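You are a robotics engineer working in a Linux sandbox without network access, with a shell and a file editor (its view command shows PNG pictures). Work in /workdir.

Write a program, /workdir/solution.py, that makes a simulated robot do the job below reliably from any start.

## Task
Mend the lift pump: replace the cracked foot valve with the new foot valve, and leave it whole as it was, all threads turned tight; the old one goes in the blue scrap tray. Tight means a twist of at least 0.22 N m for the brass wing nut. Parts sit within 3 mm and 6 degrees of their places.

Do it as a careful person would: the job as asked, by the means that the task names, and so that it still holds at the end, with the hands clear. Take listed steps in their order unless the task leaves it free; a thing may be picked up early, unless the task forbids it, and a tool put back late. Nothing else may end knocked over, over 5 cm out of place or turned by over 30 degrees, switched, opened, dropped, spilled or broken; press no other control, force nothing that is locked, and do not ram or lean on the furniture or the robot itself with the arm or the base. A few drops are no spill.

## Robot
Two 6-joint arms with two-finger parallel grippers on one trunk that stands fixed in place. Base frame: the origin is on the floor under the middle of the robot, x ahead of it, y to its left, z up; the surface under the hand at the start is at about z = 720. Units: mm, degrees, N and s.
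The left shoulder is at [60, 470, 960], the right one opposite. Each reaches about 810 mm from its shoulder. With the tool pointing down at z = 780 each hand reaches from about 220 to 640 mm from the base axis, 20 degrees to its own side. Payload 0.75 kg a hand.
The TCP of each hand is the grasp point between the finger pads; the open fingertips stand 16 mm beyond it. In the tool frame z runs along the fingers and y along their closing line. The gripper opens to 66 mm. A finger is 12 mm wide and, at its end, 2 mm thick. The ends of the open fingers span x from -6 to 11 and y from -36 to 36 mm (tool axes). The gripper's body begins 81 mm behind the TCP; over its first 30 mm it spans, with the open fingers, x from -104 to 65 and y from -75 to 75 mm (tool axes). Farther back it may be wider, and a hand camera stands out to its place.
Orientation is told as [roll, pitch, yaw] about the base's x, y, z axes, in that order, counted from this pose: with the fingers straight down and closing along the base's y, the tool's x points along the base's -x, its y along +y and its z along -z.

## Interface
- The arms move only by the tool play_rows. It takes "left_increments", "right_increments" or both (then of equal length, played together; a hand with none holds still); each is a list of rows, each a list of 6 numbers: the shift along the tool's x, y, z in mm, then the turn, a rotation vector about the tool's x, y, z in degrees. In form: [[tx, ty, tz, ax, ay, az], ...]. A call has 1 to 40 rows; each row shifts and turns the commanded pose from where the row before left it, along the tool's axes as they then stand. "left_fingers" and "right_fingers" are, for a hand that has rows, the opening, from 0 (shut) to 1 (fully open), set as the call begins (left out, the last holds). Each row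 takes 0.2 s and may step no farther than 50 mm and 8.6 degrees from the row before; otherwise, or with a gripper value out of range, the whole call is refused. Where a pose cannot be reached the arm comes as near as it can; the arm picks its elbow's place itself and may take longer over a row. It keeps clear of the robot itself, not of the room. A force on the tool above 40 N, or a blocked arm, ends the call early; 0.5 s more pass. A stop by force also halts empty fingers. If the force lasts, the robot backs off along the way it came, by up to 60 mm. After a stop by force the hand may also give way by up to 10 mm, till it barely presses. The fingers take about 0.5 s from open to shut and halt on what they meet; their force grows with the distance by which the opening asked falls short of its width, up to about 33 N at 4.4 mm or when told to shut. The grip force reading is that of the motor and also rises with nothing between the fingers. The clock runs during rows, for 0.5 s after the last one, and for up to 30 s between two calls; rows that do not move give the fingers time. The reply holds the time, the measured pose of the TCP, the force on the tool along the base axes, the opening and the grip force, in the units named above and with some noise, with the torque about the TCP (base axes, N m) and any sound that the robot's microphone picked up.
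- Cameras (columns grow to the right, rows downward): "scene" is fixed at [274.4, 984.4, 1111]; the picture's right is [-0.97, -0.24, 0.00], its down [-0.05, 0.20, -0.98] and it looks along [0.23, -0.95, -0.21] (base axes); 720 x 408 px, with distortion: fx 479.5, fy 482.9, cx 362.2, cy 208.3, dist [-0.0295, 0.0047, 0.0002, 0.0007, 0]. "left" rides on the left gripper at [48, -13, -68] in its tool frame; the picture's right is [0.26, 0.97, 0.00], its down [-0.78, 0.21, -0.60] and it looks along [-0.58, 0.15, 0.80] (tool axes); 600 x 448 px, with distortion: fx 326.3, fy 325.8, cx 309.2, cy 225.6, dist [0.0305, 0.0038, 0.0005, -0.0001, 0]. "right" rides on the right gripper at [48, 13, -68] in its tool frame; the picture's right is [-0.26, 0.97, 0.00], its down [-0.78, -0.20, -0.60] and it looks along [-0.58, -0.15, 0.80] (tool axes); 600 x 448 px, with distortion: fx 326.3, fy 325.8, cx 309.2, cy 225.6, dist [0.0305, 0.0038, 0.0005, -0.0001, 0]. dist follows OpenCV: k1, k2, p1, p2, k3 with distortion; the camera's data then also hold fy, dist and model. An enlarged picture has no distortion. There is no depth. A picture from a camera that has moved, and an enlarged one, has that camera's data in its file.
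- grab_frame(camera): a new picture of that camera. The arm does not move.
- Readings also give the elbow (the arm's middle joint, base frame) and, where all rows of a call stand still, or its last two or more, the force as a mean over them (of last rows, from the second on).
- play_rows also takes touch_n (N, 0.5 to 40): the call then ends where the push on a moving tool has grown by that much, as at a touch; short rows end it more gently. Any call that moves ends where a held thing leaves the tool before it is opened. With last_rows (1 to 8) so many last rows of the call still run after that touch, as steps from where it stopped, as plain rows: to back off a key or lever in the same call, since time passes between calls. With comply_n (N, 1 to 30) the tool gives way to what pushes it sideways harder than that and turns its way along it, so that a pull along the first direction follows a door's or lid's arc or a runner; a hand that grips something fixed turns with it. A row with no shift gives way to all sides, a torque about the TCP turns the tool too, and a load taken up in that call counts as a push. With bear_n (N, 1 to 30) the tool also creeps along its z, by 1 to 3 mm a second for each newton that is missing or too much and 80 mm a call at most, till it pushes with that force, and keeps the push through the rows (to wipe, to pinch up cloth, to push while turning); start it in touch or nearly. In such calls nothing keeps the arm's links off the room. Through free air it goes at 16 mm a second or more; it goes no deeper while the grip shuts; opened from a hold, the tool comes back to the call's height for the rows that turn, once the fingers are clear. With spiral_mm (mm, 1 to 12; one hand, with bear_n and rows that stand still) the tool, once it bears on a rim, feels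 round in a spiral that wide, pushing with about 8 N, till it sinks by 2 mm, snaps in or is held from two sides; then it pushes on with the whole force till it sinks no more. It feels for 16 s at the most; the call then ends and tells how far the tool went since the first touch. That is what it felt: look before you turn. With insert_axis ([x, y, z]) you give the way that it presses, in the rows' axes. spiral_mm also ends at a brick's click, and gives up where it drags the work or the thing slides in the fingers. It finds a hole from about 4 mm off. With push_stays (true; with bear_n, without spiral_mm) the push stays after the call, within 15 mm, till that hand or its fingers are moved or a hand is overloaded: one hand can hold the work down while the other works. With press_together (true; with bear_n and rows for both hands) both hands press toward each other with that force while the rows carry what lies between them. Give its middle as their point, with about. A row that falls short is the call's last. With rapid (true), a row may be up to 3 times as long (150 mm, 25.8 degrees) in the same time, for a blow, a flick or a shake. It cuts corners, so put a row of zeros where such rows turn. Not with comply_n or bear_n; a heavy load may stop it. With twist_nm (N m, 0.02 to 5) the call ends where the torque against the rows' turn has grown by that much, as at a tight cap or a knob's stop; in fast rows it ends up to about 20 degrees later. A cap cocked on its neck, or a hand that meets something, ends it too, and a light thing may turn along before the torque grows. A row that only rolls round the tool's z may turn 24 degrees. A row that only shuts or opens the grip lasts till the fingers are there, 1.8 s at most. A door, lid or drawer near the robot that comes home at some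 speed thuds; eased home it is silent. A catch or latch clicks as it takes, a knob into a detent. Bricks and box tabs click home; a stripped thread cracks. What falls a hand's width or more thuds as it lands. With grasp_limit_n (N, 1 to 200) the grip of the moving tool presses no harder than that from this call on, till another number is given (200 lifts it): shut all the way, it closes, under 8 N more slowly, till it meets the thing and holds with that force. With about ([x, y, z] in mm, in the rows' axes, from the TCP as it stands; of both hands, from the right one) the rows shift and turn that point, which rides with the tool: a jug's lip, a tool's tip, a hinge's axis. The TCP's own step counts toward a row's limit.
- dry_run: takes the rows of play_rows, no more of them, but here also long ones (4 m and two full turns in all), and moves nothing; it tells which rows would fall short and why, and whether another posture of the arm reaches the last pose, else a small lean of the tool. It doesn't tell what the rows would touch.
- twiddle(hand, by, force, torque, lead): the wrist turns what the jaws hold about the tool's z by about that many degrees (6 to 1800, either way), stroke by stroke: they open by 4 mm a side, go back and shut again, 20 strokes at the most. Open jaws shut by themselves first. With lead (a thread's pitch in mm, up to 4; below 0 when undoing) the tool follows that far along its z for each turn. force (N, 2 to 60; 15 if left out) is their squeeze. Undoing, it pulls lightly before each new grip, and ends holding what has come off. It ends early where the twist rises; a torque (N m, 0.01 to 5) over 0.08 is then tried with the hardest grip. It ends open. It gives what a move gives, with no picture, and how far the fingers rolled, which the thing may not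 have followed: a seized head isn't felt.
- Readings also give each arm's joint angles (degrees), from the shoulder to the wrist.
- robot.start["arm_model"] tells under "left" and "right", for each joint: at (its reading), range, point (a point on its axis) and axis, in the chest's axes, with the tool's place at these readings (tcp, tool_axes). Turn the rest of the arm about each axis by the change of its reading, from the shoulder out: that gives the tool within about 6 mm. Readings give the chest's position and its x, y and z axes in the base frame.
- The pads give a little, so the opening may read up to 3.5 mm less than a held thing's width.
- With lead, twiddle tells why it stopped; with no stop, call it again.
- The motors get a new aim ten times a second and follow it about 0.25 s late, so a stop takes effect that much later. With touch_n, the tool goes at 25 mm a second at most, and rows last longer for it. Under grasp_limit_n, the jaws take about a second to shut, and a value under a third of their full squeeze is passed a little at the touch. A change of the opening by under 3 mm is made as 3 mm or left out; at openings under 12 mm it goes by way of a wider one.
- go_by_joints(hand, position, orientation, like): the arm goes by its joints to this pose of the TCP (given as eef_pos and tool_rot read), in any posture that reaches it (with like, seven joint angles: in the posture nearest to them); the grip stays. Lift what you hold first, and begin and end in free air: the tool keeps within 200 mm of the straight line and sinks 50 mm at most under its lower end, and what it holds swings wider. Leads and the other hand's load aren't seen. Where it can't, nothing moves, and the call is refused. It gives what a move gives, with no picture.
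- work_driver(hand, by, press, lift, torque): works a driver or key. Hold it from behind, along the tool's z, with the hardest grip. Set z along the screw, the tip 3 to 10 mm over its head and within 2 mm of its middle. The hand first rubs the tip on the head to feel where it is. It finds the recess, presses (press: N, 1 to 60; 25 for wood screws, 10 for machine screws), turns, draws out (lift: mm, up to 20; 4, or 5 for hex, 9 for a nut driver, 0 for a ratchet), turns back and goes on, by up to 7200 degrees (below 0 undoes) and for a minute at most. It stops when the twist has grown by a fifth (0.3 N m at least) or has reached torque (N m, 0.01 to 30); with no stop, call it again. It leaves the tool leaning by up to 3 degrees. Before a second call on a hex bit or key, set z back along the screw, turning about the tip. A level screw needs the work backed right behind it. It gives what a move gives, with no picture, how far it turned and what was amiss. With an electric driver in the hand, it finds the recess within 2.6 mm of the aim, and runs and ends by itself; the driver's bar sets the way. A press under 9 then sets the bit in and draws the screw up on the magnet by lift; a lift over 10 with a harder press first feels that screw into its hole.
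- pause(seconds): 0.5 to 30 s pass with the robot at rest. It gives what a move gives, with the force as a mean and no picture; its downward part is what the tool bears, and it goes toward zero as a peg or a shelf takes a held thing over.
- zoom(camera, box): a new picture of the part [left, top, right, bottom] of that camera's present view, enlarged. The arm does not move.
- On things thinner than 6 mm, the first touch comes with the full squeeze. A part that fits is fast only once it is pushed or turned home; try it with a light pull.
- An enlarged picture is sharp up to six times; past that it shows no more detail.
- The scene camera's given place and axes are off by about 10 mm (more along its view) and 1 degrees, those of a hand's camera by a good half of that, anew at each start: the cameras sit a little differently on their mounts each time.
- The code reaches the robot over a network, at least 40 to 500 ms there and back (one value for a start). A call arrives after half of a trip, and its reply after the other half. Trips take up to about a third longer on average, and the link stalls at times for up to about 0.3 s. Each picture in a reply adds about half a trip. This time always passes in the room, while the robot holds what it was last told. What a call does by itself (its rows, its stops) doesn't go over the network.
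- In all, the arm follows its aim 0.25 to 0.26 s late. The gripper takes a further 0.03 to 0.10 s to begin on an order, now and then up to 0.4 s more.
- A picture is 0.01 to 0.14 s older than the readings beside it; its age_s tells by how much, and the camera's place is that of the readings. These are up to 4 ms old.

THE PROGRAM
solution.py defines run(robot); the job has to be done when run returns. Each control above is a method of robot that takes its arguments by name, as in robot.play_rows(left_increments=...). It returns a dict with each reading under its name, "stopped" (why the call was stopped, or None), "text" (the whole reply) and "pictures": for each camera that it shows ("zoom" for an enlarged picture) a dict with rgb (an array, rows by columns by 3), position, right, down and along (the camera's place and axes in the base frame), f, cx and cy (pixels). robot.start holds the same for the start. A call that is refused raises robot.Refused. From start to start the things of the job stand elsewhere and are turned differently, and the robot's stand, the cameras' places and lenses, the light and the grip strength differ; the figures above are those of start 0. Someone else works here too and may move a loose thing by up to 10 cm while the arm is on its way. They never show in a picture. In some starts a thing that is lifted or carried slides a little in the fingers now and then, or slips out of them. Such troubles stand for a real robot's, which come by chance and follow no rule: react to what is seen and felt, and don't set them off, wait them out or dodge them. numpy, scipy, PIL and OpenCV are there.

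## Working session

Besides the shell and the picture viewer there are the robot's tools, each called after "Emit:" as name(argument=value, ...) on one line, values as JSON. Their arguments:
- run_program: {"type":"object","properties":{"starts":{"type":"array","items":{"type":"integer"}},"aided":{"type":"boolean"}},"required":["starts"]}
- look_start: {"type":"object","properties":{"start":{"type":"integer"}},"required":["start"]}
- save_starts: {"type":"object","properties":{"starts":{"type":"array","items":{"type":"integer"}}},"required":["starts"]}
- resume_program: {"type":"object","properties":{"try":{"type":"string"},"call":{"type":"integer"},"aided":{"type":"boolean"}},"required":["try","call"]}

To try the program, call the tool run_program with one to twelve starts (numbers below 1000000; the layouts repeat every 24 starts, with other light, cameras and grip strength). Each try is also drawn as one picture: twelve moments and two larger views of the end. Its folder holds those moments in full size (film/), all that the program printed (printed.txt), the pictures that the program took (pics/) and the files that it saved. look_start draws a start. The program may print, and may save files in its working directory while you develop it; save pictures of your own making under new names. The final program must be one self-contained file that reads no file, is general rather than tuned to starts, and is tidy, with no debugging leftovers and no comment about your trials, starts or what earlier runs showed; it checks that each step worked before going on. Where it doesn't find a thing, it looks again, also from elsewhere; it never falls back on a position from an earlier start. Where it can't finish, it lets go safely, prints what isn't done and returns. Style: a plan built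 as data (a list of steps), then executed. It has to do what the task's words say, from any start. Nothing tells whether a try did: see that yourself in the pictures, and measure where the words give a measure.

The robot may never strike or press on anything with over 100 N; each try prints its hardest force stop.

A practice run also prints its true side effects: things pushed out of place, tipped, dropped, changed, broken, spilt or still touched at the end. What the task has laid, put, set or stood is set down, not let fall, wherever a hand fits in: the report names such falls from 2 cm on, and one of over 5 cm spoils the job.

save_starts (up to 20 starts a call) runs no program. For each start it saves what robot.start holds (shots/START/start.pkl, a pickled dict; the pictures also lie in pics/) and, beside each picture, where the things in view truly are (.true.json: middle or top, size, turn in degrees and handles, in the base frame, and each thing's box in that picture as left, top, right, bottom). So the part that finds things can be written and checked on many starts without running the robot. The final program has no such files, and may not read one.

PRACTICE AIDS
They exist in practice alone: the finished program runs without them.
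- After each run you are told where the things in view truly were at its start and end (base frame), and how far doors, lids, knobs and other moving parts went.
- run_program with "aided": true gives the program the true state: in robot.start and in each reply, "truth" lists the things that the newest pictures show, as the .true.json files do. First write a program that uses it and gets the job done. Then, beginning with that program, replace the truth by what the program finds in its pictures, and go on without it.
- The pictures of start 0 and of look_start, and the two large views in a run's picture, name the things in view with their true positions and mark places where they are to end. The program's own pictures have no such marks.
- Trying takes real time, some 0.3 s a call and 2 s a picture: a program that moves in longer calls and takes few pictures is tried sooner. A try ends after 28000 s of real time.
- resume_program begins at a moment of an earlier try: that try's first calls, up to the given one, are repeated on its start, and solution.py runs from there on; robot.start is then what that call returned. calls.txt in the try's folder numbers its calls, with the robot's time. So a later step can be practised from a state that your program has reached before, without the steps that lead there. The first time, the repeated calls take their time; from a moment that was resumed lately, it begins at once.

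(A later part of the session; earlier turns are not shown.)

```bash
cd /workdir && cat src/a_geom.py src/b_model.py src/c_view.py
```

```text
from typing import NamedTuple

import cv2
import numpy as np
from scipy.spatial import ConvexHull
from scipy.spatial.transform import Rotation as Rot

# ---------------------------------------------------------------- poses (4 x 4; mm and degrees)

DOWN = np.diag([-1.0, 1.0, -1.0, 1.0])


def pose(shift=(0, 0, 0), turn=(0, 0, 0)):
    T = np.eye(4)
    T[:3, :3] = Rot.from_rotvec(turn, degrees=True).as_matrix()
    T[:3, 3] = shift
    return T


def nudge(x):
    return pose(x[:3], x[3:6])


def upright(x, y, z, yaw=0.0):
    return pose((x, y, z), (0, 0, yaw))


def inv(T):
    out = np.eye(4)
    out[:3, :3] = T[:3, :3].T
    out[:3, 3] = -T[:3, :3].T @ T[:3, 3]
    return out


def apply(T, points):
    return np.asarray(points, float) @ T[:3, :3].T + T[:3, 3]


def turn_of(T):
    return Rot.from_matrix(T[:3, :3]).as_rotvec(degrees=True)


def six(T):
    return np.r_[T[:3, 3], turn_of(T)]


def yaw_of(T):
    """Heading of the y axis, counted from the world's y; good for parts and for the tool."""
    return np.degrees(np.arctan2(-T[0, 1], T[1, 1]))


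def lean_of(T):
    return np.degrees(np.arccos(min(1.0, abs(T[2, 2]))))


def wrap(angle, period=360.0):
    return (angle + period / 2) % period - period / 2


def shifted(T, shift):
    return pose(shift) @ T


def raised(T, height):
    return shifted(T, (0, 0, height))


def gap(T, goal):
    return np.r_[goal[:3, 3] - T[:3, 3], turn_of(goal @ inv(T))]


def norm(v):
    return np.linalg.norm(v, axis=-1)


def ramp(x, low, high):
    return np.clip((x - low) / (high - low), 0, 1)


# ---------------------------------------------------------------- shapes

NONE, WOOD, GREEN, BRASS, RED, STEEL, LEATHER, BLUE, DARK, PAPER = range(10)


class Hull:
    """A convex lump of one paint. One painted NONE is a hole in the other lumps of its part."""

    def __init__(self, points, paint, traced=True):
        self.points, self.paint, self.traced = np.asarray(points, float), paint, traced
        hull = ConvexHull(self.points)
        planes, face = np.unique(np.round(hull.equations, 5) + 0.0, axis=0, return_inverse=True)
        self.normals, self.offsets = planes[:, :3], -planes[:, 3]
        self.middle = (self.points.min(0) + self.points.max(0)) / 2
        self.radius = norm(self.points - self.middle).max()
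        edges = np.array([(*np.delete(hull.simplices[i], k), face[i], face[j])
                          for i, near in enumerate(hull.neighbors) for k, j in enumerate(near) if j > i])
        bend = np.sum(self.normals[edges[:, 2]] * self.normals[edges[:, 3]], 1)
        self.edges, self.sharp = edges[bend < 0.99999], bend[bend < 0.99999] < 0.8

    def span(self, eye, rays):
        """Distances at which unit rays from the eye enter and leave."""
        enter, leave = np.full(len(rays), np.inf), np.full(len(rays), -np.inf)
        to = self.middle - eye
        near = np.nonzero(to @ to - (rays @ to) ** 2 < self.radius ** 2)[0]
        slope = rays[near] @ self.normals.T
        t = (self.offsets - self.normals @ eye) / np.where(np.abs(slope) < 1e-12, 1e-12, slope)
        enter[near] = np.where(slope < 0, t, 0).max(1, initial=0)
        leave[near] = np.where(slope >= 0, t, 1e9).min(1, initial=1e9)
        return enter, leave

    def distance(self, points):
        """How far, at the least, the nearest of the points lies outside."""
        near = points[norm(points - self.middle) < self.radius + 40]
        return (near @ self.normals.T - self.offsets).max(1).min(initial=40.0)

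    def outline(self, eye):
        """The edges that can show as lines from the eye, as pairs of point numbers."""
        front = (self.normals @ eye > self.offsets)[self.edges[:, 2:]]
        shown = (front[:, 0] != front[:, 1]) | (self.sharp & (front[:, 0] | (self.paint == NONE)))
        return self.edges[shown, :2]


def ring(r, z, at=(0, 0), n=48):
    a = np.arange(n) * 2 * np.pi / n
    r *= 2 / (1 + np.cos(np.pi / n))
    return np.c_[at[0] + r * np.cos(a), at[1] + r * np.sin(a), np.full(n, z)]


def turned(profile, paint, at=(0, 0), n=48, traced=True):
    return Hull(np.vstack([ring(r, z, at, n) for r, z in profile]), paint, traced)


def drum(r, z0, z1, paint, at=(0, 0), n=48, traced=True):
    return turned([(r, z0), (r, z1)], paint, at, n, traced)


def prism(corners, z0, z1, paint, traced=True):
    return Hull([(x, y, z) for x, y in corners for z in (z0, z1)], paint, traced)


def box(xs, ys, zs, paint=DARK, traced=True):
    return prism([(x, y) for x in xs for y in ys], *zs, paint, traced)


def rounded(half_x, half_y, r, z):
    return np.vstack([ring(r, z, (sx * (half_x - r), sy * (half_y - r)), 16) for sx in (1, -1) for sy in (1, -1)])


def pipe(a, b, r, paint, traced=True):
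    R = Rot.align_vectors([np.subtract(b, a)], [[0, 0, 1]])[0].as_matrix()
    return Hull(np.vstack([ring(r, 0, n=24) @ R.T + end for end in (a, b)]), paint, traced)


def skin(hulls):
    """Points a few mm apart along the edges of a shape."""
    points = np.vstack([np.linspace(a, b, 2 + int(norm(a - b) / 4))
                        for h in hulls if h.paint != NONE for a, b in h.points[h.edges[:, :2]]])
    return points[np.unique(np.round(points / 4), axis=0, return_index=True)[1]]


def cast(bodies, rays):
    """Depth, paint and body number of the first hit of each ray; bodies are (hulls, pose in the camera)."""
    depth, paint, who = np.full(len(rays), np.inf), np.zeros(len(rays), int), np.full(len(rays), -1)
    for i, (hulls, T) in enumerate(bodies):
        eye, local = inv(T)[:3, 3], rays @ T[:3, :3]
        holes = [h.span(eye, local) for h in hulls if h.paint == NONE]
        for h in hulls:
            if h.paint == NONE:
                continue
            enter, leave = h.span(eye, local)
            for hole_in, hole_out in holes + holes[-2::-1]:
                enter = np.where((hole_in <= enter + 0.05) & (enter < hole_out), hole_out, enter)
            hit = (enter < leave - 0.05) & (enter < depth)
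            depth[hit], paint[hit], who[hit] = enter[hit], h.paint, i
    return depth, paint, who


# ---------------------------------------------------------------- the pump's parts
# The world frame is the pump's: origin on the table under its axis, the spout toward -x, the tie rods on y.
# A part's own origin is the middle of its underside.

TABLE_Z = 720.0
ROD_Y, ROD_TOP, PLUNGER_STROKE = 52.0, 162.0, 59.0
SIDES = (1, -1)
DIMS = dict(px=65, py=100, ph=20, pc=1.5, fr=38, fz=48.5, seat_r=29.5, seat_z=36, lx0=-63.3, lx1=-41, ly0=-50.3, ly1=10, rodz=162,
            br=28, bore=23, sz=71.6, sx=52.1, sR=10.3, sA=6, sr=7.85, sL=14, cr=9.2, cx=32.5, hr=28.8, er=12.9, gr=12.9, gz=24, gh=5.7, eh=4.5, web0=26.7, web1=8.3,
            kr=17.9, knr=11.9, kz0=16, kz1=19.5, kz2=31.2, ktr=10.6, nr=9.45, nz=12.9, nh=4.2, wt=2.2, w1=12.4, w2=19.6, w3=22, wz3=17.8, w4=18.1, wz4=10,
            vr=27, vz=4, vb=11, pr=22.5, pz=22, prod=5, pch=1.5, rr=3.9, rch=0.3, tx=50, ty=65, tr=14, tw=3, tz=28, tb=3)


def make_shapes(d):
    g = type("d", (), d)
    def valve(disc, boss):
        return [drum(g.vr, 0, g.vz, disc), turned([(g.vb, g.vz), (g.vb, 21.5), (g.vb - 1.5, 23)], boss, n=32)]

    wing = [(8, 2), (8, 12), (g.w1, 25), (g.w2, 25), (g.w3, g.wz3), (g.w4, g.wz4), (12, 2)]
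    nut = [drum(g.nr, 0, g.nz, BRASS, n=32), drum(g.nh, 0, g.nz, NONE, n=24),
           *[Hull([(x, s * y, z) for x in (-g.wt, g.wt) for y, z in wing], BRASS) for s in SIDES]]
    elbow = pose((-g.sx, 0, g.sz - g.sR))
    spout = [apply(elbow @ pose(turn=(0, -bend - 90, 0)), ring(g.sr, on, (g.sR, 0), 24))
             for bend, on in ((0, 26 - g.sx), (0, 0), (g.sA * 5, 0), (g.sA * 10, 0), (g.sA * 10, g.sL))]
    return {
        "base": [Hull([(sx * (g.px - c), sy * (g.py - c), z) for sx in SIDES for sy in SIDES
                       for c, z in ((0, 0), (0, g.ph - g.pc), (g.pc, g.ph))], WOOD),
                 prism([(g.lx0, g.ly0), (g.lx1, g.ly0), (g.lx1, g.ly1), (g.lx0, g.ly1)], g.ph - 1, g.ph + 0.1, PAPER),
                 drum(g.fr, g.ph, g.fz, GREEN), drum(g.seat_r, g.seat_z, g.fz, NONE),
                 pipe((35, 0, 30), (85, 0, 30), 7, BRASS, traced=False),
                 *[Hull(np.vstack([ring(9, z, (0, s * ROD_Y), 24) for z in (20, 32)]
                                  + [[(x, s * 28, z) for x in (-22, 22) for z in (20, 32)]]), GREEN, traced=False)
                   for s in SIDES],
                 *[turned([(g.rr, 32), (g.rr, g.rodz - g.rch), (g.rr - g.rch, g.rodz)], STEEL, (0, s * ROD_Y), 24) for s in SIDES]],
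        "old valve": valve(DARK, GREEN),
        "new valve": valve(LEATHER, BRASS),
        "barrel": [drum(g.br, 0, 100, GREEN), drum(g.bore, 0, 100, NONE),
                   pipe((-26, 0, g.sz), (-g.cx, 0, g.sz), g.cr, GREEN),
                   *[Hull(np.vstack(pair), GREEN) for pair in zip(spout, spout[1:])]],
        "plunger": [drum(g.pr, 0, g.pz, LEATHER), turned([(g.prod, g.pz), (g.prod, 131 - g.pch), (g.prod - g.pch, 131)], STEEL, n=24)],
        "head": [drum(g.hr, 0, 12, GREEN), *[drum(g.er, 0, 12, GREEN, (0, s * ROD_Y), 32) for s in SIDES],
                 prism([(-g.web1, -52), (g.web1, -52), (g.web0, 0), (g.web1, 52), (-g.web1, 52), (-g.web0, 0)], 0, 12, GREEN),
                 drum(g.gr, 12, g.gz, BRASS, n=32), drum(g.gh, 0, g.gz, NONE, n=24),
                 *[drum(g.eh, 0, 12, NONE, (0, s * ROD_Y), 24) for s in SIDES]],
        "left nut": nut,
        "right nut": nut,
        "knob": [drum(g.knr, 0, g.kz0, RED),
                 turned([(g.knr, g.kz0), (g.kr, g.kz1), (g.kr, g.kz2), (g.ktr, 37)], RED)],
        "tray": [Hull(np.vstack([rounded(g.tx - g.tb, g.ty - g.tb, g.tr - g.tb, 0), rounded(g.tx, g.ty, g.tr, 4), rounded(g.tx, g.ty, g.tr, g.tz)]), BLUE),
                 Hull(np.vstack([rounded(g.tx - g.tw, g.ty - g.tw, g.tr - g.tw, z) for z in (4, g.tz)]), NONE)],
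    }


SHAPES = make_shapes(DIMS)
SKINS = {name: skin(hulls) for name, hulls in SHAPES.items()}
BOUNDS = {name: box(*zip(points.min(0), points.max(0))) for name, points in SKINS.items()}
SEATS = {"base": np.eye(4), "old valve": upright(0, 0, 36), "new valve": upright(0, 0, 36), "barrel": upright(0, 0, 40),
         "plunger": upright(0, 0, 59), "head": upright(0, 0, 140), "left nut": upright(0, ROD_Y, 152),
         "right nut": upright(0, -ROD_Y, 152), "knob": upright(0, 0, 174)}

# The fingertips stand 16 mm beyond the TCP, and their middle lies a little toward the camera.
TIP = np.array([3.5, 0.0, 16.0])
FULL_OPENING = 66.0


def finger_shape(side):
    def section(up):
        return [(x, side * y, 16 - up) for x in (-1.44 - 0.37 * up, 8.46 + 0.2 * up)
                for y in (-0.2 + 0.1 * up, 1.6 + 0.43 * up)]
    knuckle = [(14 + 15 * np.cos(a), side * y, -47 + 15 * np.sin(a))
               for a in np.arange(12) * np.pi / 6 for y in (8, 25)]
    return [Hull(section(0) + section(48), DARK),
            Hull(knuckle + section(48) + [(-30, side * 8, -55), (-30, side * 28, -55)], DARK, traced=False),
            box((-16, 21), (side * 8, side * 28), (-75, -58), traced=False)]


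FINGERS = {side: finger_shape(side) for side in SIDES}


def hand_shape(camera_side):
    """The hand behind its fingers: rail, motor, wrist, a bracket with its housing, and the camera on its stalk."""
    return [box((-19, 20), (-76, 76), (-98, -73)), box((-36, 18), (-19, 19), (-130, -86)), box((-40, 22), (-32, 32), (-200, -126)),
            Hull([(x, y, z) for x, z in ((-36, -86), (-72, -113), (-72, -135), (-36, -135)) for y in (-17, 17)], DARK),
            Hull([(x, y, z) for x, z in ((-68, -113), (-106, -94), (-122, -118), (-80, -138)) for y in (-25, 25)], DARK),
            box((20, 66), (3 * camera_side, 23 * camera_side), (-97, -74))]


HANDS = {"left": hand_shape(-1), "right": hand_shape(1)}


def finger_bodies(mount, opening):
    return [(FINGERS[s], inv(mount) @ pose((0, s * opening / 2, 0))) for s in SIDES]


# ---------------------------------------------------------------- pictures

def paint_maps(image):
    """How much each pixel looks like each paint, after taking out the colour cast."""
    log, light = np.log(image + 6), image.mean(2)
    rg, gb = log[..., 0] - log[..., 1], log[..., 1] - log[..., 2]
    pale = (light > np.percentile(light, 60)) & (np.abs(rg) < 0.35) & (np.abs(gb) < 0.35)
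    if pale.sum() > 200:
        rg, gb = rg - np.median(rg[pale]), gb - np.median(gb[pale])
    light = light / np.percentile(light, 85)
    grey = ramp(np.hypot(rg, gb), 0.3, 0.16)
    maps = np.zeros((10, *light.shape), np.float32)
    maps[GREEN] = ramp(rg, -0.12, -0.35) * ramp(gb, -0.12, 0.02)
    maps[BLUE] = ramp(gb, -0.15, -0.4) * ramp(rg, -0.05, -0.25)
    maps[RED] = ramp(rg - gb, 0.3, 0.6) * ramp(rg, 0.25, 0.6)
    maps[BRASS] = ramp(gb, 0.2, 0.5) * ramp(gb - rg, 0.1, 0.35) * ramp(rg, -0.1, 0.05)
    maps[WOOD] = ramp(rg, 0.12, 0.35) * ramp(rg - gb, 0.6, 0.35) * ramp(rg - gb, -0.3, -0.1)
    maps[LEATHER] = ramp(rg, 0.12, 0.3) * ramp(gb, 0.12, 0.35)
    maps[DARK] = grey * ramp(light, 0.55, 0.4)
    maps[PAPER] = grey * ramp(light, 0.4, 0.6)
    maps[STEEL] = grey
    return maps


class View:
    """A picture without distortion, its paint maps and the camera pose that came with it."""

    def __init__(self, picture):
        self.focal = np.array([picture["f"], picture.get("fy", picture["f"])], float)
        self.centre = np.array([picture["cx"], picture["cy"]], float)
        self.rgb = np.ascontiguousarray(picture["rgb"])
        self.size = np.array(self.rgb.shape[1::-1])
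        if picture.get("dist") is not None:
            K = np.vstack([np.c_[np.diag(self.focal), self.centre], [0, 0, 1]])
            grid = cv2.initUndistortRectifyMap(K, np.array(picture["dist"], float), None, K,
                                               self.rgb.shape[1::-1], cv2.CV_32FC1)
            self.rgb = cv2.remap(self.rgb, *grid, cv2.INTER_CUBIC, borderMode=cv2.BORDER_REPLICATE)
        axes = np.array([picture["right"], picture["down"], picture["along"]], float).T
        self.given = pose(picture["position"], Rot.from_matrix(axes).as_rotvec(degrees=True))
        self.image = cv2.GaussianBlur(self.rgb.astype(np.float32), (0, 0), 0.6)
        self.maps = paint_maps(self.image)

    def project(self, points):
        return points[..., :2] / np.maximum(points[..., 2:], 1) * self.focal + self.centre

    def rays(self, pixels):
        rays = np.c_[(pixels - self.centre) / self.focal, np.ones(len(pixels))]
        return rays / norm(rays)[:, None]

    def inside(self, pixels, margin=5):
        return np.all((pixels > margin) & (pixels < self.size - 1 - margin), -1)


def sample(image, pixels):
    pixels = pixels.astype(np.float32)
    return cv2.remap(image, pixels[..., 0], pixels[..., 1], cv2.INTER_LINEAR, borderMode=cv2.BORDER_REPLICATE)


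class Outline:
    """Points along the lines where the first `traced` bodies should show a change of paint."""

    def __init__(self, view, bodies, traced, spacing=4.0):
        found = [np.zeros((0, 7))]
        for i, (hulls, T) in enumerate(bodies[:traced]):
            eye = inv(T)[:3, 3]
            for h in hulls:
                if not h.traced:
                    continue
                a, b = h.points[h.outline(eye).T]
                length = norm(view.project(apply(T, a)) - view.project(apply(T, b))).clip(1e-6, 1500) / spacing
                run = np.r_[0, np.cumsum(length)]
                at = np.arange(0.5, run[-1])
                k = np.searchsorted(run, at) - 1
                along = (b - a)[k]
                found.append(np.c_[a[k] + along * ((at - run[k]) / length[k])[:, None],
                                   along / norm(along)[:, None], np.full(len(k), i)])
        found = np.vstack(found)
        self.points, self.who = found[:, :3], found[:, 6].astype(int)
        seen = self.placed(bodies)
        pixels = view.project(seen)
        across = (view.project(self.placed(bodies, 0.1 * found[:, 3:6])) - pixels)[:, ::-1] * [1, -1]
        across /= norm(across)[:, None] + 1e-9
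        k = np.nonzero((seen[:, 2] > 15) & view.inside(pixels))[0]
        probes = np.vstack([pixels[k] + d * across[k] for d in (0, -0.4, 0.4, -2, 2)])
        depth, paint, _ = (a.reshape(5, -1) for a in cast(bodies, view.rays(probes)))
        far = norm(seen[k])
        clear = ((depth[0] > far - 0.6) & (depth[1:3].min(0) < far + 4)
                 & (paint[1] != paint[2]) & (paint[1] == paint[3]) & (paint[2] == paint[4]))
        k = k[clear]
        self.points, self.who, self.pixels, self.across = self.points[k], self.who[k], pixels[k], across[k]
        self.before, self.after = paint[1][clear], paint[2][clear]
        self.view, self.targets, self.matched = view, self.pixels, np.zeros(len(k), bool)

    def placed(self, bodies, offset=0.0):
        T = np.array([T for _, T in bodies])[self.who]
        return np.einsum("nij,nj->ni", T[:, :3, :3], self.points + offset) + T[:, :3, 3]

    def match(self, reach):
        """Seeks, across each line, the place where the picture shows the expected change."""
        t = np.arange(-reach - 3, reach + 3.01, 0.5)
        path = self.pixels[:, None] + t[None, :, None] * self.across[:, None]
        likeness = np.zeros(path.shape[:2], np.float32)
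        for paint in set(self.before) | set(self.after):
            sign = (self.before == paint) * 1.0 - (self.after == paint)
            likeness += sign[:, None] * sample(self.view.maps[paint], path) * (0.3 if paint == STEEL else 1.0)
        n = len(t) - 12
        change = sum(likeness[:, 6 - j:6 - j + n] - likeness[:, 6 + j:6 + j + n] for j in range(2, 7)) / 5
        colour = sample(self.view.image, path)
        step = norm(colour[:, 7:7 + n] - colour[:, 5:5 + n])
        peak = np.zeros(step.shape, bool)
        peak[:, 1:-1] = (step[:, 1:-1] >= step[:, :-2]) & (step[:, 1:-1] > step[:, 2:])
        merit = peak * change.clip(0, 1) * np.sqrt(step) * np.exp(-0.5 * (t[6:-6] / reach) ** 2)
        i, j = np.arange(len(step)), merit.argmax(1).clip(1, n - 2)
        left, top, right = step[i, j - 1], step[i, j], step[i, j + 1]
        offset = t[6 + j] + 0.25 * np.clip((left - right) / np.minimum(left - 2 * top + right, -1e-3), -1, 1)
        self.targets = self.pixels + offset[:, None] * self.across
        self.matched = peak[i, j] & (change[i, j] > 0.25) & (top > 4)

    def misses(self, bodies):
        return np.sum((self.view.project(self.placed(bodies)) - self.targets) * self.across, 1)


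class Fit:
    """Moves bodies till their outlines lie on the picture's.

    place(x) gives the bodies for the unknowns x, which are scaled so that each is 0 +- 1 beforehand.
    """

    def __init__(self, view, place, traced, x, reaches):
        self.x, self.cov = np.array(x, float), np.eye(len(x))
        for reach in reaches:
            self.outline = line = Outline(view, place(self.x), traced, 4.0 if reach < 10 else 6.0)
            if len(line.who) < 8:
                break
            line.match(reach)
            miss = line.misses(place(self.x))
            J = np.array([line.misses(place(self.x + d)) - miss for d in np.eye(len(x)) * 1e-3]).T * 1e3
            move = np.zeros(len(x))
            for scale in reach * np.array([0.6, 0.45, 0.35, 0.25]):
                weight = line.matched / (1 + ((miss + J @ move) / scale) ** 2) / max(1.5, scale) ** 2
                self.cov = np.linalg.inv(J.T @ (J * weight[:, None]) + np.eye(len(x)))
                move = -self.cov @ (J.T @ (weight * miss) + self.x)
            self.x = self.x + move
        self.bodies = place(self.x)
        self.hits = line.matched & (np.abs(line.misses(self.bodies)) < 1.3)

    def count(self, bodies=None):
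        """How many points of these bodies were looked for, and how many were found."""
        own = np.ones(len(self.hits), bool) if bodies is None else np.isin(self.outline.who, bodies)
        return int(own.sum()), int(self.hits[own].sum())

    def share(self, bodies=None):
        sought, found = self.count(bodies)
        return found / (sought + 5)

    def merit(self, bodies=None):
        sought, found = self.count(bodies)
        return found - 0.6 * (sought - found)

    def shows(self, bodies=None):
        return self.count(bodies)[1] >= 15 and self.share(bodies) > 0.45
```

```bash
cd /workdir && cat src/d_find.py src/e_arm.py src/f_bench.py
```

```text
# ---------------------------------------------------------------- finding things in a picture

def dots(r, z, paint, weight, n=8):
    return [(*point, paint, weight / n) for point in ring(r, z, n=n)]


# Where, about a thing's axis, its paints should (+) and should not (-) show, however it is turned.
MARKS = {
    "pump": [*(d for z in (50, 80, 110, 140) for d in dots(12, z, GREEN, 0.25, 4)), *dots(6, 197, RED, 0.6, 4),
             *dots(56, 20, WOOD, 0.7, 12), *dots(130, 90, GREEN, -0.7), *dots(130, 0, WOOD, -0.4)],
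    "barrel": [*dots(20, 112, GREEN, 0.6), *dots(10, 50, GREEN, 0.4), *dots(90, 112, GREEN, -1)],
    "valve": [*dots(4, 20, BRASS, 0.5), *dots(20, 4, LEATHER, 0.7), *dots(38, 4, LEATHER, -1, 12)],
    "nut": [*dots(6, 9, BRASS, 1), *dots(22, 4, LEATHER, -0.6, 12), *dots(34, 9, BRASS, -1, 12)],
    "knob": [*dots(8, 22, RED, 1), *dots(38, 22, RED, -1, 12)],
    "tray": [*dots(20, 15, BLUE, 0.4), *dots(42, 15, BLUE, 0.6), *dots(100, 15, BLUE, -1, 12)],
}
YAWS = {"barrel": range(0, 360, 30), "valve": [0], "nut": range(0, 180, 30), "knob": [0], "tray": range(0, 180, 30)}


def spots(view, camera, marks, middle, reach, step, most=3):
    """The places on the table, best first, where the picture's colours suit the marks."""
    run = np.arange(-reach, reach + 1, step)
    x, y = np.meshgrid(middle[0] + run, middle[1] + run)
    seen = apply(inv(camera), np.stack([x, y, 0 * x], -1))
    score = np.zeros(x.shape, np.float32)
    for *offset, paint, weight in marks:
        pixels = view.project(seen + np.array(offset) @ camera[:3, :3]).clip(-9, 2000)
        score += weight * sample(view.maps[paint], pixels) * view.inside(pixels, 0)
    score = cv2.GaussianBlur(score, (0, 0), 1.0)
    peaks = np.argwhere((score >= cv2.dilate(score, np.ones((9, 9)))) & (score > 0.2))
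    return [(x[i, j], y[i, j]) for i, j in sorted(peaks, key=lambda p: -score[p[0], p[1]])[:most]]


def narrowing(view, distance, error):
    """How far, round by round, to seek edges that are at first off by about this many mm."""
    first = float(np.clip(error * view.focal[0] / distance, 4, 40))
    return [*np.geomspace(first, 2.5, 2 + int(np.log(first / 2.5) / 0.4)), 2]


def find_mount(views, nominal):
    """Where the camera sits on the hand, and how surely, from the fingers' outline at several openings."""
    mount, root = nominal, np.diag([5, 5, 9, 0.45, 0.45, 0.45])
    starts = [np.array([x, 0, z, 0, 0, 0]) for x in (0, -1.3, 1.3) for z in (0, -1.2, 1.2)]
    for view, opening in views:
        def place(x):
            return finger_bodies(mount @ nudge(root @ x), opening)

        fit = max((Fit(view, place, 2, x, narrowing(view, 80, 9)) for x in starts), key=lambda f: f.count()[1])
        if fit.share() > 0.6:
            mount, root, starts = mount @ nudge(root @ fit.x), root @ np.linalg.cholesky(fit.cov), starts[:1]
    return (mount, root @ root.T) if len(starts) == 1 else None


WHOLE_PUMP = ["base", "barrel", "head", "knob"]


def find_pump(view, camera, doubt, middle, reach, yaws):
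    """The best fit of the whole pump to a picture whose camera is off by about `doubt`, or None."""
    best, spread = None, np.r_[doubt, 15, 15, 15]
    for x0, y0 in spots(view, camera, MARKS["pump"], middle, reach, 6):
        reaches = narrowing(view, norm(camera[:3, 3] - (x0, y0, 80)), 24)
        for yaw in yaws:
            def pump(x, start=upright(x0, y0, 0, yaw)):
                return start @ upright(*(x * spread)[6:8], 0, x[8] * spread[8])

            def place(x):
                T = inv(camera @ nudge(x[:6] * spread[:6])) @ pump(x)
                return [(SHAPES[name], T @ SEATS[name]) for name in WHOLE_PUMP]

            fit = Fit(view, place, len(WHOLE_PUMP), np.zeros(9), reaches)
            fit.pump, fit.camera = pump(fit.x), camera @ nudge(fit.x[:6] * spread[:6])
            if fit.count()[1] > 50 and (best is None or fit.share() > best.share()):
                best = fit
        if best and best.share() > 0.6:
            break
    return best if best and best.share() > 0.45 else None


# ---------------------------------------------------------------- the arm

class Trouble(Exception):
    """Something did not work."""


class Chain:
    """The arm's six joints as the robot describes them."""
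    USED = [0, 1, 3, 4, 5, 6]

    def __init__(self, start, hand):
        model, chest = start["arm_model"][hand], np.array(start["chest position"], float)
        self.tool = pose(model["tcp"] + chest, Rot.from_matrix(np.array(model["tool_axes"]).T).as_rotvec(degrees=True))
        self.zero = np.array(model["at"])[self.USED]
        self.points = np.array(model["point"])[self.USED] + chest
        self.axes = np.array(model["axis"])[self.USED]
        self.points[5], self.axes[5] = self.tool[:3, 3], self.tool[:3, 2] * (self.axes[5] @ self.tool[:3, 2])
        self.axes /= norm(self.axes)[:, None]

    def forward(self, q):
        """The tool's pose and how it moves with each joint, per degree."""
        T, points, axes = np.eye(4), [], []
        turns = Rot.from_rotvec(self.axes * (q - self.zero)[:, None], degrees=True).as_matrix()
        for point, axis, R in zip(self.points, self.axes, turns):
            points.append(apply(T, point))
            axes.append(T[:3, :3] @ axis)
            joint = np.eye(4)
            joint[:3, :3], joint[:3, 3] = R, point - R @ point
            T = T @ joint
        T = T @ self.tool
        return T, np.vstack([np.radians(np.cross(axes, T[:3, 3] - points)).T, np.transpose(axes)])

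    def inverse(self, goal, q):
        for _ in range(20):
            T, J = self.forward(q)
            step = np.linalg.solve(J.T @ J + 1e-4 * np.eye(6), J.T @ gap(T, goal))
            q = q + step / max(1.0, np.abs(step).max() / 20)
            if np.abs(step).max() < 1e-2:
                break
        return q


class Calibration:
    """A Kalman filter for where the hand and its camera truly are, given the joint readings."""
    STAND, ZEROS, SAG, MOUNT, LOCAL = slice(0, 6), slice(6, 11), slice(11, 14), slice(14, 20), slice(20, 26)
    LOCAL_SPREAD = np.array([0.6, 0.6, 0.6, 0.2, 0.2, 0.2])

    def __init__(self, chain, origin, mount, mount_cov):
        self.chain, self.stand0, self.mount0 = chain, inv(origin), mount
        self.x = np.zeros(26)
        self.cov = np.diag(np.r_[25, 25, 4, 0.3, 0.3, 6, 1, 1.5, 2.5, 2.5, 2.5, 0.4, 0.4, 0.4,
                                 np.zeros(6), self.LOCAL_SPREAD] ** 2)
        self.cov[self.MOUNT, self.MOUNT] = mount_cov
        self.last_q = None

    def stand(self, x=None):
        """The robot's base frame in the world."""
        return nudge((self.x if x is None else x)[self.STAND]) @ self.stand0

    def mount(self, x=None):
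        """The camera on the hand."""
        return self.mount0 @ nudge((self.x if x is None else x)[self.MOUNT])

    def tool(self, q, x=None):
        x = self.x if x is None else x
        lever = self.chain.forward(q)[1][2, [1, 2, 4]] / 8
        bent = q + np.r_[0, x[self.ZEROS]]
        bent[[1, 2, 4]] += x[self.SAG] * lever
        return self.stand(x) @ self.chain.forward(bent)[0] @ nudge(x[self.LOCAL])

    def camera(self, q, x=None):
        return self.tool(q, x) @ self.mount(x)

    def joints(self, goal, q):
        """The readings at which the tool will truly be at the goal."""
        for _ in range(3):
            q = self.chain.inverse(self.chain.forward(q)[0] @ inv(self.tool(q)) @ goal, q)
        return q

    def expect(self, q):
        """The camera's pose at these readings, and a root of its covariance."""
        kept = 0.0 if self.last_q is None else np.exp(-0.05 - np.abs(q - self.last_q).max() / 25)
        fade = np.r_[np.ones(20), np.full(6, kept)]
        self.x, self.cov, self.last_q = self.x * fade, self.cov * np.outer(fade, fade), q
        self.cov[self.LOCAL, self.LOCAL] += np.diag(self.LOCAL_SPREAD ** 2) * (1 - kept ** 2)
        camera = self.camera(q)
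        self.slopes = np.array([six(inv(camera) @ self.camera(q, self.x + d)) for d in np.eye(26) * 1e-3]).T * 1e3
        self.root = np.linalg.cholesky(self.slopes @ self.cov @ self.slopes.T)
        return camera, self.root

    def learn(self, x, cov):
        """Takes in what a picture said of the pose last expected, in units of that root."""
        gain = self.cov @ np.linalg.solve(self.root, self.slopes).T
        self.x = self.x + gain @ x
        self.cov = self.cov - gain @ (np.eye(6) - cov) @ gain.T


class Arm:
    """Moves one arm to true poses.

    Each joint is a spring that sticks within a band. Its aim is the wanted reading, plus its droop, plus the
    band in the way it goes, plus the stretch that makes the tool push up or down with the wanted force.
    """
    BAND = np.array([0.33, 0.72, 0.5, 0.12, 0.2, 0.3])
    DROOP = np.array([0.0, -0.75, 0.4, 0.0, -0.45, 0.0])
    STIFFNESS = np.array([43.0, 265.0, 227.0, 20.0, 37.0, 22.0])  # N m a radian
    WRIST, REACH, ROLL = np.array([0.0, 0.0, -200.0]), 592.0, 171.0

    def __init__(self, robot, hand):
        self.robot, self.hand = robot, hand
        self.chain = Chain(robot.start, hand)
        self.read(robot.start)
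        self.aim, self.droop, self.way, self.load = self.q.copy(), self.DROOP.copy(), np.zeros(6), 0.0
        self.given_mount = inv(self.chain.forward(self.q)[0]) @ View(robot.start["pictures"][hand]).given
        self.calibration = Calibration(self.chain, upright(0, 0, TABLE_Z), self.given_mount, np.eye(6))

    def read(self, reply):
        self.reply = reply
        T = np.eye(4)
        T[:3, :3] = Rot.from_euler("xyz", self.reading("tool_rot"), degrees=True).as_matrix()
        T = shifted(T @ DOWN, self.reading("eef_pos"))
        q = self.reading("joint angles")[Chain.USED]
        there, J = self.chain.forward(q)
        weight = np.array([0.5, 0.5, 0.5, 0.7, 0.7, 0.7])
        self.q = q + np.linalg.lstsq(np.vstack([J * weight[:, None], np.eye(6)]),
                                     np.r_[gap(there, T) * weight, np.zeros(6)], rcond=None)[0]

    def reading(self, name):
        return np.array(self.reply[f"{self.hand}_{name}"], float)

    @property
    def opening(self):
        return float(self.reading("grip_width"))

    @property
    def tool(self):
        return self.calibration.tool(self.q)

    @property
    def shoulder(self):
        return apply(self.calibration.stand(), self.chain.points[1])

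    def picture(self):
        """A new view of the hand's camera, and the joint readings that go with it."""
        view = View(self.robot.grab_frame(camera=self.hand)["pictures"][self.hand])
        return view, self.chain.inverse(view.given @ inv(self.given_mount), self.q)

    def stretch(self, goal):
        return norm(apply(goal, self.WRIST) - self.shoulder)

    def azimuth(self, point):
        to = np.asarray(point)[:2] - self.shoulder[:2]
        return np.degrees(np.arctan2(to[1], to[0]))

    def roll_at(self, goal):
        """About what the last joint reads at a pose."""
        bias = self.calibration.x[Calibration.ZEROS][-1]
        return wrap(yaw_of(goal) - self.azimuth(apply(goal, self.WRIST)) - bias)

    def within_reach(self, goal):
        """The pose, leant outward about the fingertips by as much as the arm needs to reach it."""
        pivot = upright(*apply(goal, TIP), self.azimuth(goal[:3, 3]))
        for _ in range(90):
            if self.stretch(goal) <= self.REACH:
                return goal
            goal = pivot @ pose(turn=(0, -0.5, 0)) @ inv(pivot) @ goal
        raise Trouble("a place is out of reach")

    def play(self, aims, opening=None, **options):
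        """Plays rows through these joint aims. Gives why it stopped, if it did."""
        if opening is not None:
            options[f"{self.hand}_fingers"] = float(np.clip(opening / FULL_OPENING, 0, 1))
        last, steps = self.aim, []
        for aim in aims:
            whole = six(inv(self.chain.forward(last)[0]) @ self.chain.forward(aim)[0])
            only_roll = np.abs(aim - last)[:5].max() < 1e-9
            rows = abs(aim - last)[5] / 23 if only_roll else max(norm(whole[:3]) / 45, norm(whole[3:]) / 8)
            steps += list(np.linspace(last, aim, max(1, int(np.ceil(rows))) + 1)[1:])
            last = aim
        poses = [self.chain.forward(q)[0] for q in [self.aim] + steps]
        rows = [np.round(six(inv(a) @ b), 5).tolist() for a, b in zip(poses, poses[1:])]
        for first in range(0, len(rows), 40):
            self.read(self.robot.play_rows(**{f"{self.hand}_increments": rows[first:first + 40]}, **options))
            self.aim = steps[min(first + 40, len(steps)) - 1]
            if self.reply["stopped"]:
                self.aim, self.way = self.q.copy(), np.zeros(6)
                return self.reply["stopped"]
        return None

    def line(self, start, goal, speed):
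        """Poses a row apart on the straight way between two, easing in and out."""
        shift = goal[:3, 3] - start[:3, 3]
        spin = wrap(yaw_of(goal) - yaw_of(start))
        spin += 360 * np.round((self.roll_at(goal) - self.roll_at(start) - spin) / 360)
        tilt = turn_of(upright(0, 0, 0, -spin) @ goal @ inv(start))
        n = int(np.ceil(max(norm(shift) / (speed * 0.2), abs(spin) / 7.5, norm(tilt) / 3, 1e-3) * 1.3))
        t = np.arange(1, n + 1) / n
        for s in t - 0.3 * np.sin(2 * np.pi * t) / (2 * np.pi):
            between = upright(0, 0, 0, spin * s) @ pose(turn=tilt * s) @ start
            between[:3, 3] = start[:3, 3] + shift * s
            yield self.within_reach(between)

    def path(self, goals, speed):
        """Joint readings along straight lines through the goals."""
        path = [self.q]
        for start, goal in zip([self.tool, *goals], goals):
            for between in self.line(start, goal, speed):
                path.append(self.calibration.joints(between, path[-1]))
        return path[1:]

    def offset(self, q, lift=0.0):
        """What to add to the readings q to hold them against the droop, the load and this further force."""
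        return self.droop + (self.load + lift) * self.chain.forward(q)[1][2] * 3.283 / self.STIFFNESS

    def follow(self, path, opening=None, learn=0.0, **options):
        """Plays a path of readings. In free air it may learn how far the joints hang back."""
        aims, anchor, run = [], self.q.copy(), np.zeros(6)
        for before, q, after in zip([self.q] + path, path, path[1:] + path[-1:]):
            going = np.abs(after - anchor) > 0.1
            way = np.where(going, np.sign(after - anchor), self.way)
            anchor, run = np.where(going, q, anchor), np.where(way == self.way, run, 0) + np.abs(q - before)
            self.way = way
            aims.append(q + self.offset(q) + way * self.BAND)
        stopped = self.play(aims + aims[-1:], opening, **options)
        if not stopped:
            self.droop += learn * (run > 0.5) * (path[-1] - self.q)
        return stopped

    def move(self, *goals, speed=150.0, opening=None):
        """Goes through the goals in free air."""
        stopped = self.follow(self.path(goals, speed), opening, learn=0.5)
        if stopped:
            raise Trouble(f"the arm was stopped: {stopped}")
        if norm(self.tool[:3, 3] - self.within_reach(goals[-1])[:3, 3]) > 15:
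            raise Trouble("the arm did not get to where it was sent")

    def feel(self, *goals, speed=30.0):
        """Goes through the goals as far as what it touches lets it."""
        return self.follow(self.path(goals, speed))

    def settle(self, goal, within=0.7, tries=3):
        """Comes down on a goal in free air, all joints running, till the readings agree with it."""
        for _ in range(tries):
            off = gap(self.tool, goal)
            if norm(off[:2]) < within and abs(off[2]) < 2 and norm(off[3:]) < 0.8:
                return
            q = self.calibration.joints(goal, self.q)
            back = self.calibration.joints(raised(goal, 15), q) - q
            back = np.where(back < 0, -1, 1) * np.maximum(np.abs(back), 0.8)
            start = [self.q + (q + back - self.q) * s for s in (0.5, 1)]
            stopped = self.follow(start + [q + back * s for s in (1, 0.85, 0.6, 0.35, 0.15, 0.04, 0)], learn=0.85)
            if stopped:
                raise Trouble(f"the arm was stopped: {stopped}")

    def circle(self, radius, push=0.0):
        """Rubs round in a widening spiral, pushing down with this force, and comes back to the middle."""
        tool, turns, load = self.tool, np.arange(1, 25) / 8, self.load
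        reach = radius * np.minimum(0.25 + turns / 2.5, (3 - turns) * 2).clip(0, 1)
        goals = [shifted(tool, (r * np.cos(a), r * np.sin(a), 0)) for r, a in zip(reach, 2 * np.pi * turns)]
        self.load = -push if push else load
        self.follow([self.calibration.joints(goal, self.q) for goal in goals])
        self.load = load

    def bear(self, lift, rows=3):
        """Pulls up (or, below zero, pushes down) with this force from where the tool stands."""
        push = self.chain.forward(self.q)[1][2]
        self.way = np.where(np.abs(push) > 1.5, np.sign(lift * push), 0.0)
        aim = self.q + self.offset(self.q, lift) + self.way * self.BAND
        return self.play([*np.linspace(self.aim, aim, rows + 1)[1:], aim])

    def relax(self):
        self.bear(0.0, 1)

    def roll(self, angle, step=23.0, **options):
        """Turns the last joint alone; above zero is to the left, seen from above."""
        n, self.way[5] = int(np.ceil(abs(angle) / step)), np.sign(angle)
        return self.play([self.aim + np.eye(6)[5] * angle * k / n for k in range(1, n + 1)], **options)

    def grip(self, opening, **options):
        self.play([self.aim] * 3, opening, **options)
        return self.opening


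# ---------------------------------------------------------------- knowing where things are

# How far a part may be from where it is thought to be: along and about its own x, y and z.
FIXED = np.zeros(6)
SEATED = np.array([0.7, 0.7, 0.4, 0.3, 0.3, 2.0])
SHIFTED = np.array([1.5, 1.5, 3.0, 1.0, 1.0, 5.0])
ON_ROD = np.array([0.3, 0.3, 0.5, 0.3, 0.3, 12.0])
SLIDING = np.array([0.4, 0.4, 15.0, 0.3, 0.3, 0.0])
ON_TABLE = np.array([10.0, 10.0, 0.0, 0.0, 0.0, 10.0])
RIDING = np.array([0.4, 0.4, 0.3, 0.3, 0.3, 3.0])
HANGING = np.array([0.7, 0.7, 3.0, 1.5, 0.5, 2.0])
IN_HAND = np.array([2.0, 0.8, 2.0, 1.0, 2.5, 4.0])  # in the tool's axes, at the fingertips
HAND = "hand"

# The hand keeps out from behind the pump, where the leaflet leans, and off the robot's own stand.
BEHIND_PUMP = np.array([(62 + 0.55 * z, y, z) for z in range(0, 340, 14) for y in range(-230, 231, 14)])
OWN_STAND = np.array([(x, y, z) for y in range(-640, 641, 16)
                      for x, z in ((185, 790), (185, 815), (185, 840), (160, 840), (140, 840), (140, 880), (140, 920))])


def kind_of(name):
    return name.split()[-1]


class Bench:
    """Where each part is thought to be: in the world, in the hand, or riding on another part."""

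    def __init__(self, arm):
        self.arm, self.carriers = arm, {}
        self.places = {name: seat for name, seat in SEATS.items() if name != "new valve"}

    def where(self, name, places=None, tool=None):
        T, carrier = (places or self.places)[name], self.carriers.get(name)
        if carrier == HAND:
            return (self.arm.tool if tool is None else tool) @ T
        return T if carrier is None else self.where(carrier, places, tool) @ T

    def put(self, name, T, carrier=None):
        """Notes that a part has this pose in the world and from now on moves with the carrier."""
        frame = self.arm.tool if carrier == HAND else self.where(carrier) if carrier else np.eye(4)
        self.places[name], self.carriers[name] = inv(frame) @ T, carrier

    def riders(self, carrier):
        direct = [name for name, its in self.carriers.items() if its == carrier]
        return direct + [name for rider in direct for name in self.riders(rider)]

    def fit(self, shot, loose, guess, error, eye=None):
        """Fits the camera and the loose parts, each free by its six spreads, to a picture."""
        view, q = shot
        calibration = self.arm.calibration
        camera, root, mount = calibration.camera(q), calibration.root, calibration.mount()
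        known = {**self.places, **guess}
        traced = list(dict.fromkeys([*loose, *(rider for name in loose for rider in self.riders(name)), "base"]))
        names = traced + [name for name in known if name not in traced]
        spreads = np.array([*loose.values()]).reshape(-1, 6)
        fingers = finger_bodies(mount, self.arm.opening)

        def places(x):
            moves = np.zeros(spreads.shape)
            moves[spreads > 0] = x[6:] * spreads[spreads > 0]
            return {**known, **{name: pose(TIP) @ nudge(move) @ pose(-TIP) @ known[name] if loose[name] is IN_HAND
                                else known[name] @ nudge(move) for name, move in zip(loose, moves)}}

        def bodies(x):
            there, moved = camera @ nudge(root @ x[:6]), places(x)
            tool, from_world = there @ inv(mount), inv(there)
            return [(SHAPES[name], from_world @ self.where(name, moved, tool)) for name in names] + fingers

        x = np.zeros(6 + np.count_nonzero(spreads))
        if eye is not None:
            x[:6] = np.linalg.solve(root, six(inv(camera) @ eye))
        reaches = narrowing(view, norm(apply(bodies(x)[0][1], BOUNDS[names[0]].middle)), error)
        fit = Fit(view, bodies, len(traced), x, reaches)
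        fit.names, fit.places, fit.guess = traced, places(fit.x), guess
        fit.own = {name: [traced.index(part) for part in (name, *self.riders(name))] for name in traced}
        return fit

    def look(self, loose, error=4.0, guesses=({},), shot=None, eye=None):
        """Takes in what a picture shows of the loose parts. Gives the names of those that it shows."""
        shot = shot or self.arm.picture()
        calibration = self.arm.calibration
        calibration.expect(shot[1])
        guesses = [{**{name: SEATS[name] for name in loose if loose[name] is SEATED}, **guess} for guess in guesses]
        fit = max((self.fit(shot, loose, guess, error, eye) for guess in guesses), key=lambda f: f.merit(f.own[f.names[0]]))
        seen = [name for name in loose if fit.shows(fit.own[name])]
        if len(seen) < len(loose):
            guess = {name: T for name, T in fit.guess.items() if name in seen}
            fit = self.fit(shot, {name: loose[name] for name in seen}, guess, error, eye)
        if not fit.shows():
            return []
        mount = calibration.mount()
        calibration.learn(fit.x[:6], fit.cov[:6, :6])
        for name in seen:
            in_hand = self.carriers.get(name) == HAND
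            self.places[name] = (calibration.mount() @ inv(mount) if in_hand else np.eye(4)) @ fit.places[name]
        return seen + ["base"] * fit.shows(fit.own["base"])

    def hints(self, name, shot, middle, reach):
        """Where on the table, within reach of the middle, a picture has the colours of a part."""
        kind = kind_of(name)
        twins = [self.where(other)[:3, 3] for other in self.places if other != name and kind_of(other) == kind]
        return [(x, y) for x, y in spots(shot[0], self.arm.calibration.camera(shot[1]), MARKS[kind], middle, reach, 3)
                if all(norm(twin - (x, y, 0)) > 20 for twin in twins)]

    def spot(self, name, shot, hints):
        """Tries a part on the table at each of these places."""
        guesses = [{name: upright(x, y, 0, yaw)} for x, y in hints for yaw in YAWS[kind_of(name)]]
        error = 4 + BOUNDS[name].radius / 4
        return bool(guesses) and name in self.look({name: ON_TABLE}, error, guesses, shot)

    def obstacles(self, but=()):
        """Points on all that stands about, but for these parts and what the hand carries."""
        skipped = {*but, *self.riders(HAND), *(rider for name in but for rider in self.riders(name))}
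        return np.vstack([BEHIND_PUMP, apply(self.arm.calibration.stand(), OWN_STAND),
                          *(apply(self.where(name), SKINS[name]) for name in self.places if name not in skipped)])

    def room(self, tool, opening, points, cargo=()):
        """How near the hand at a pose, and the cargo in it, comes to the points."""
        local = apply(inv(tool), points[norm(points - tool[:3, 3]) < 280])
        beside = np.c_[local[:, 0], np.abs(local[:, 1]) - opening / 2, local[:, 2]]
        body = HANDS[self.arm.hand]
        lowest = min(apply(tool, hull.points)[:, 2].min() for hull in body)
        return min(lowest, *(hull.distance(local) for hull in body), *(hull.distance(beside) for hull in FINGERS[1]),
                   *(BOUNDS[name].distance(apply(inv(self.where(name, tool=np.eye(4))), local)) for name in cargo))

    def is_tight(self, tool, opening):
        return self.room(tool, opening, self.obstacles(), self.riders(HAND)) < 11

    def travel(self, goal, opening=None):
        """Goes up as little as needed, across, and down to the goal."""
        arm, points, cargo = self.arm, self.obstacles(), self.riders(HAND)
        start, widest = arm.tool, max(arm.opening, opening or 0)
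        for height in max(start[2, 3], goal[2, 3]) + np.arange(0, 330, 15):
            up, over = raised(start, height - start[2, 3]), raised(goal, height - goal[2, 3])
            if all(self.room(T, widest, points, cargo) > 12 for T in arm.line(up, over, 100)):
                break
        else:
            raise Trouble("the hand finds no free way")
        if height > start[2, 3] and self.is_tight(start, arm.opening):
            arm.move(up, speed=70)
            up = arm.tool
        if height > goal[2, 3] and self.is_tight(goal, opening or arm.opening):
            arm.move(up, over, opening=opening)
            arm.settle(arm.within_reach(over), 1.0)
            arm.move(goal, speed=60)
        else:
            arm.move(up, over, goal, opening=opening)
```

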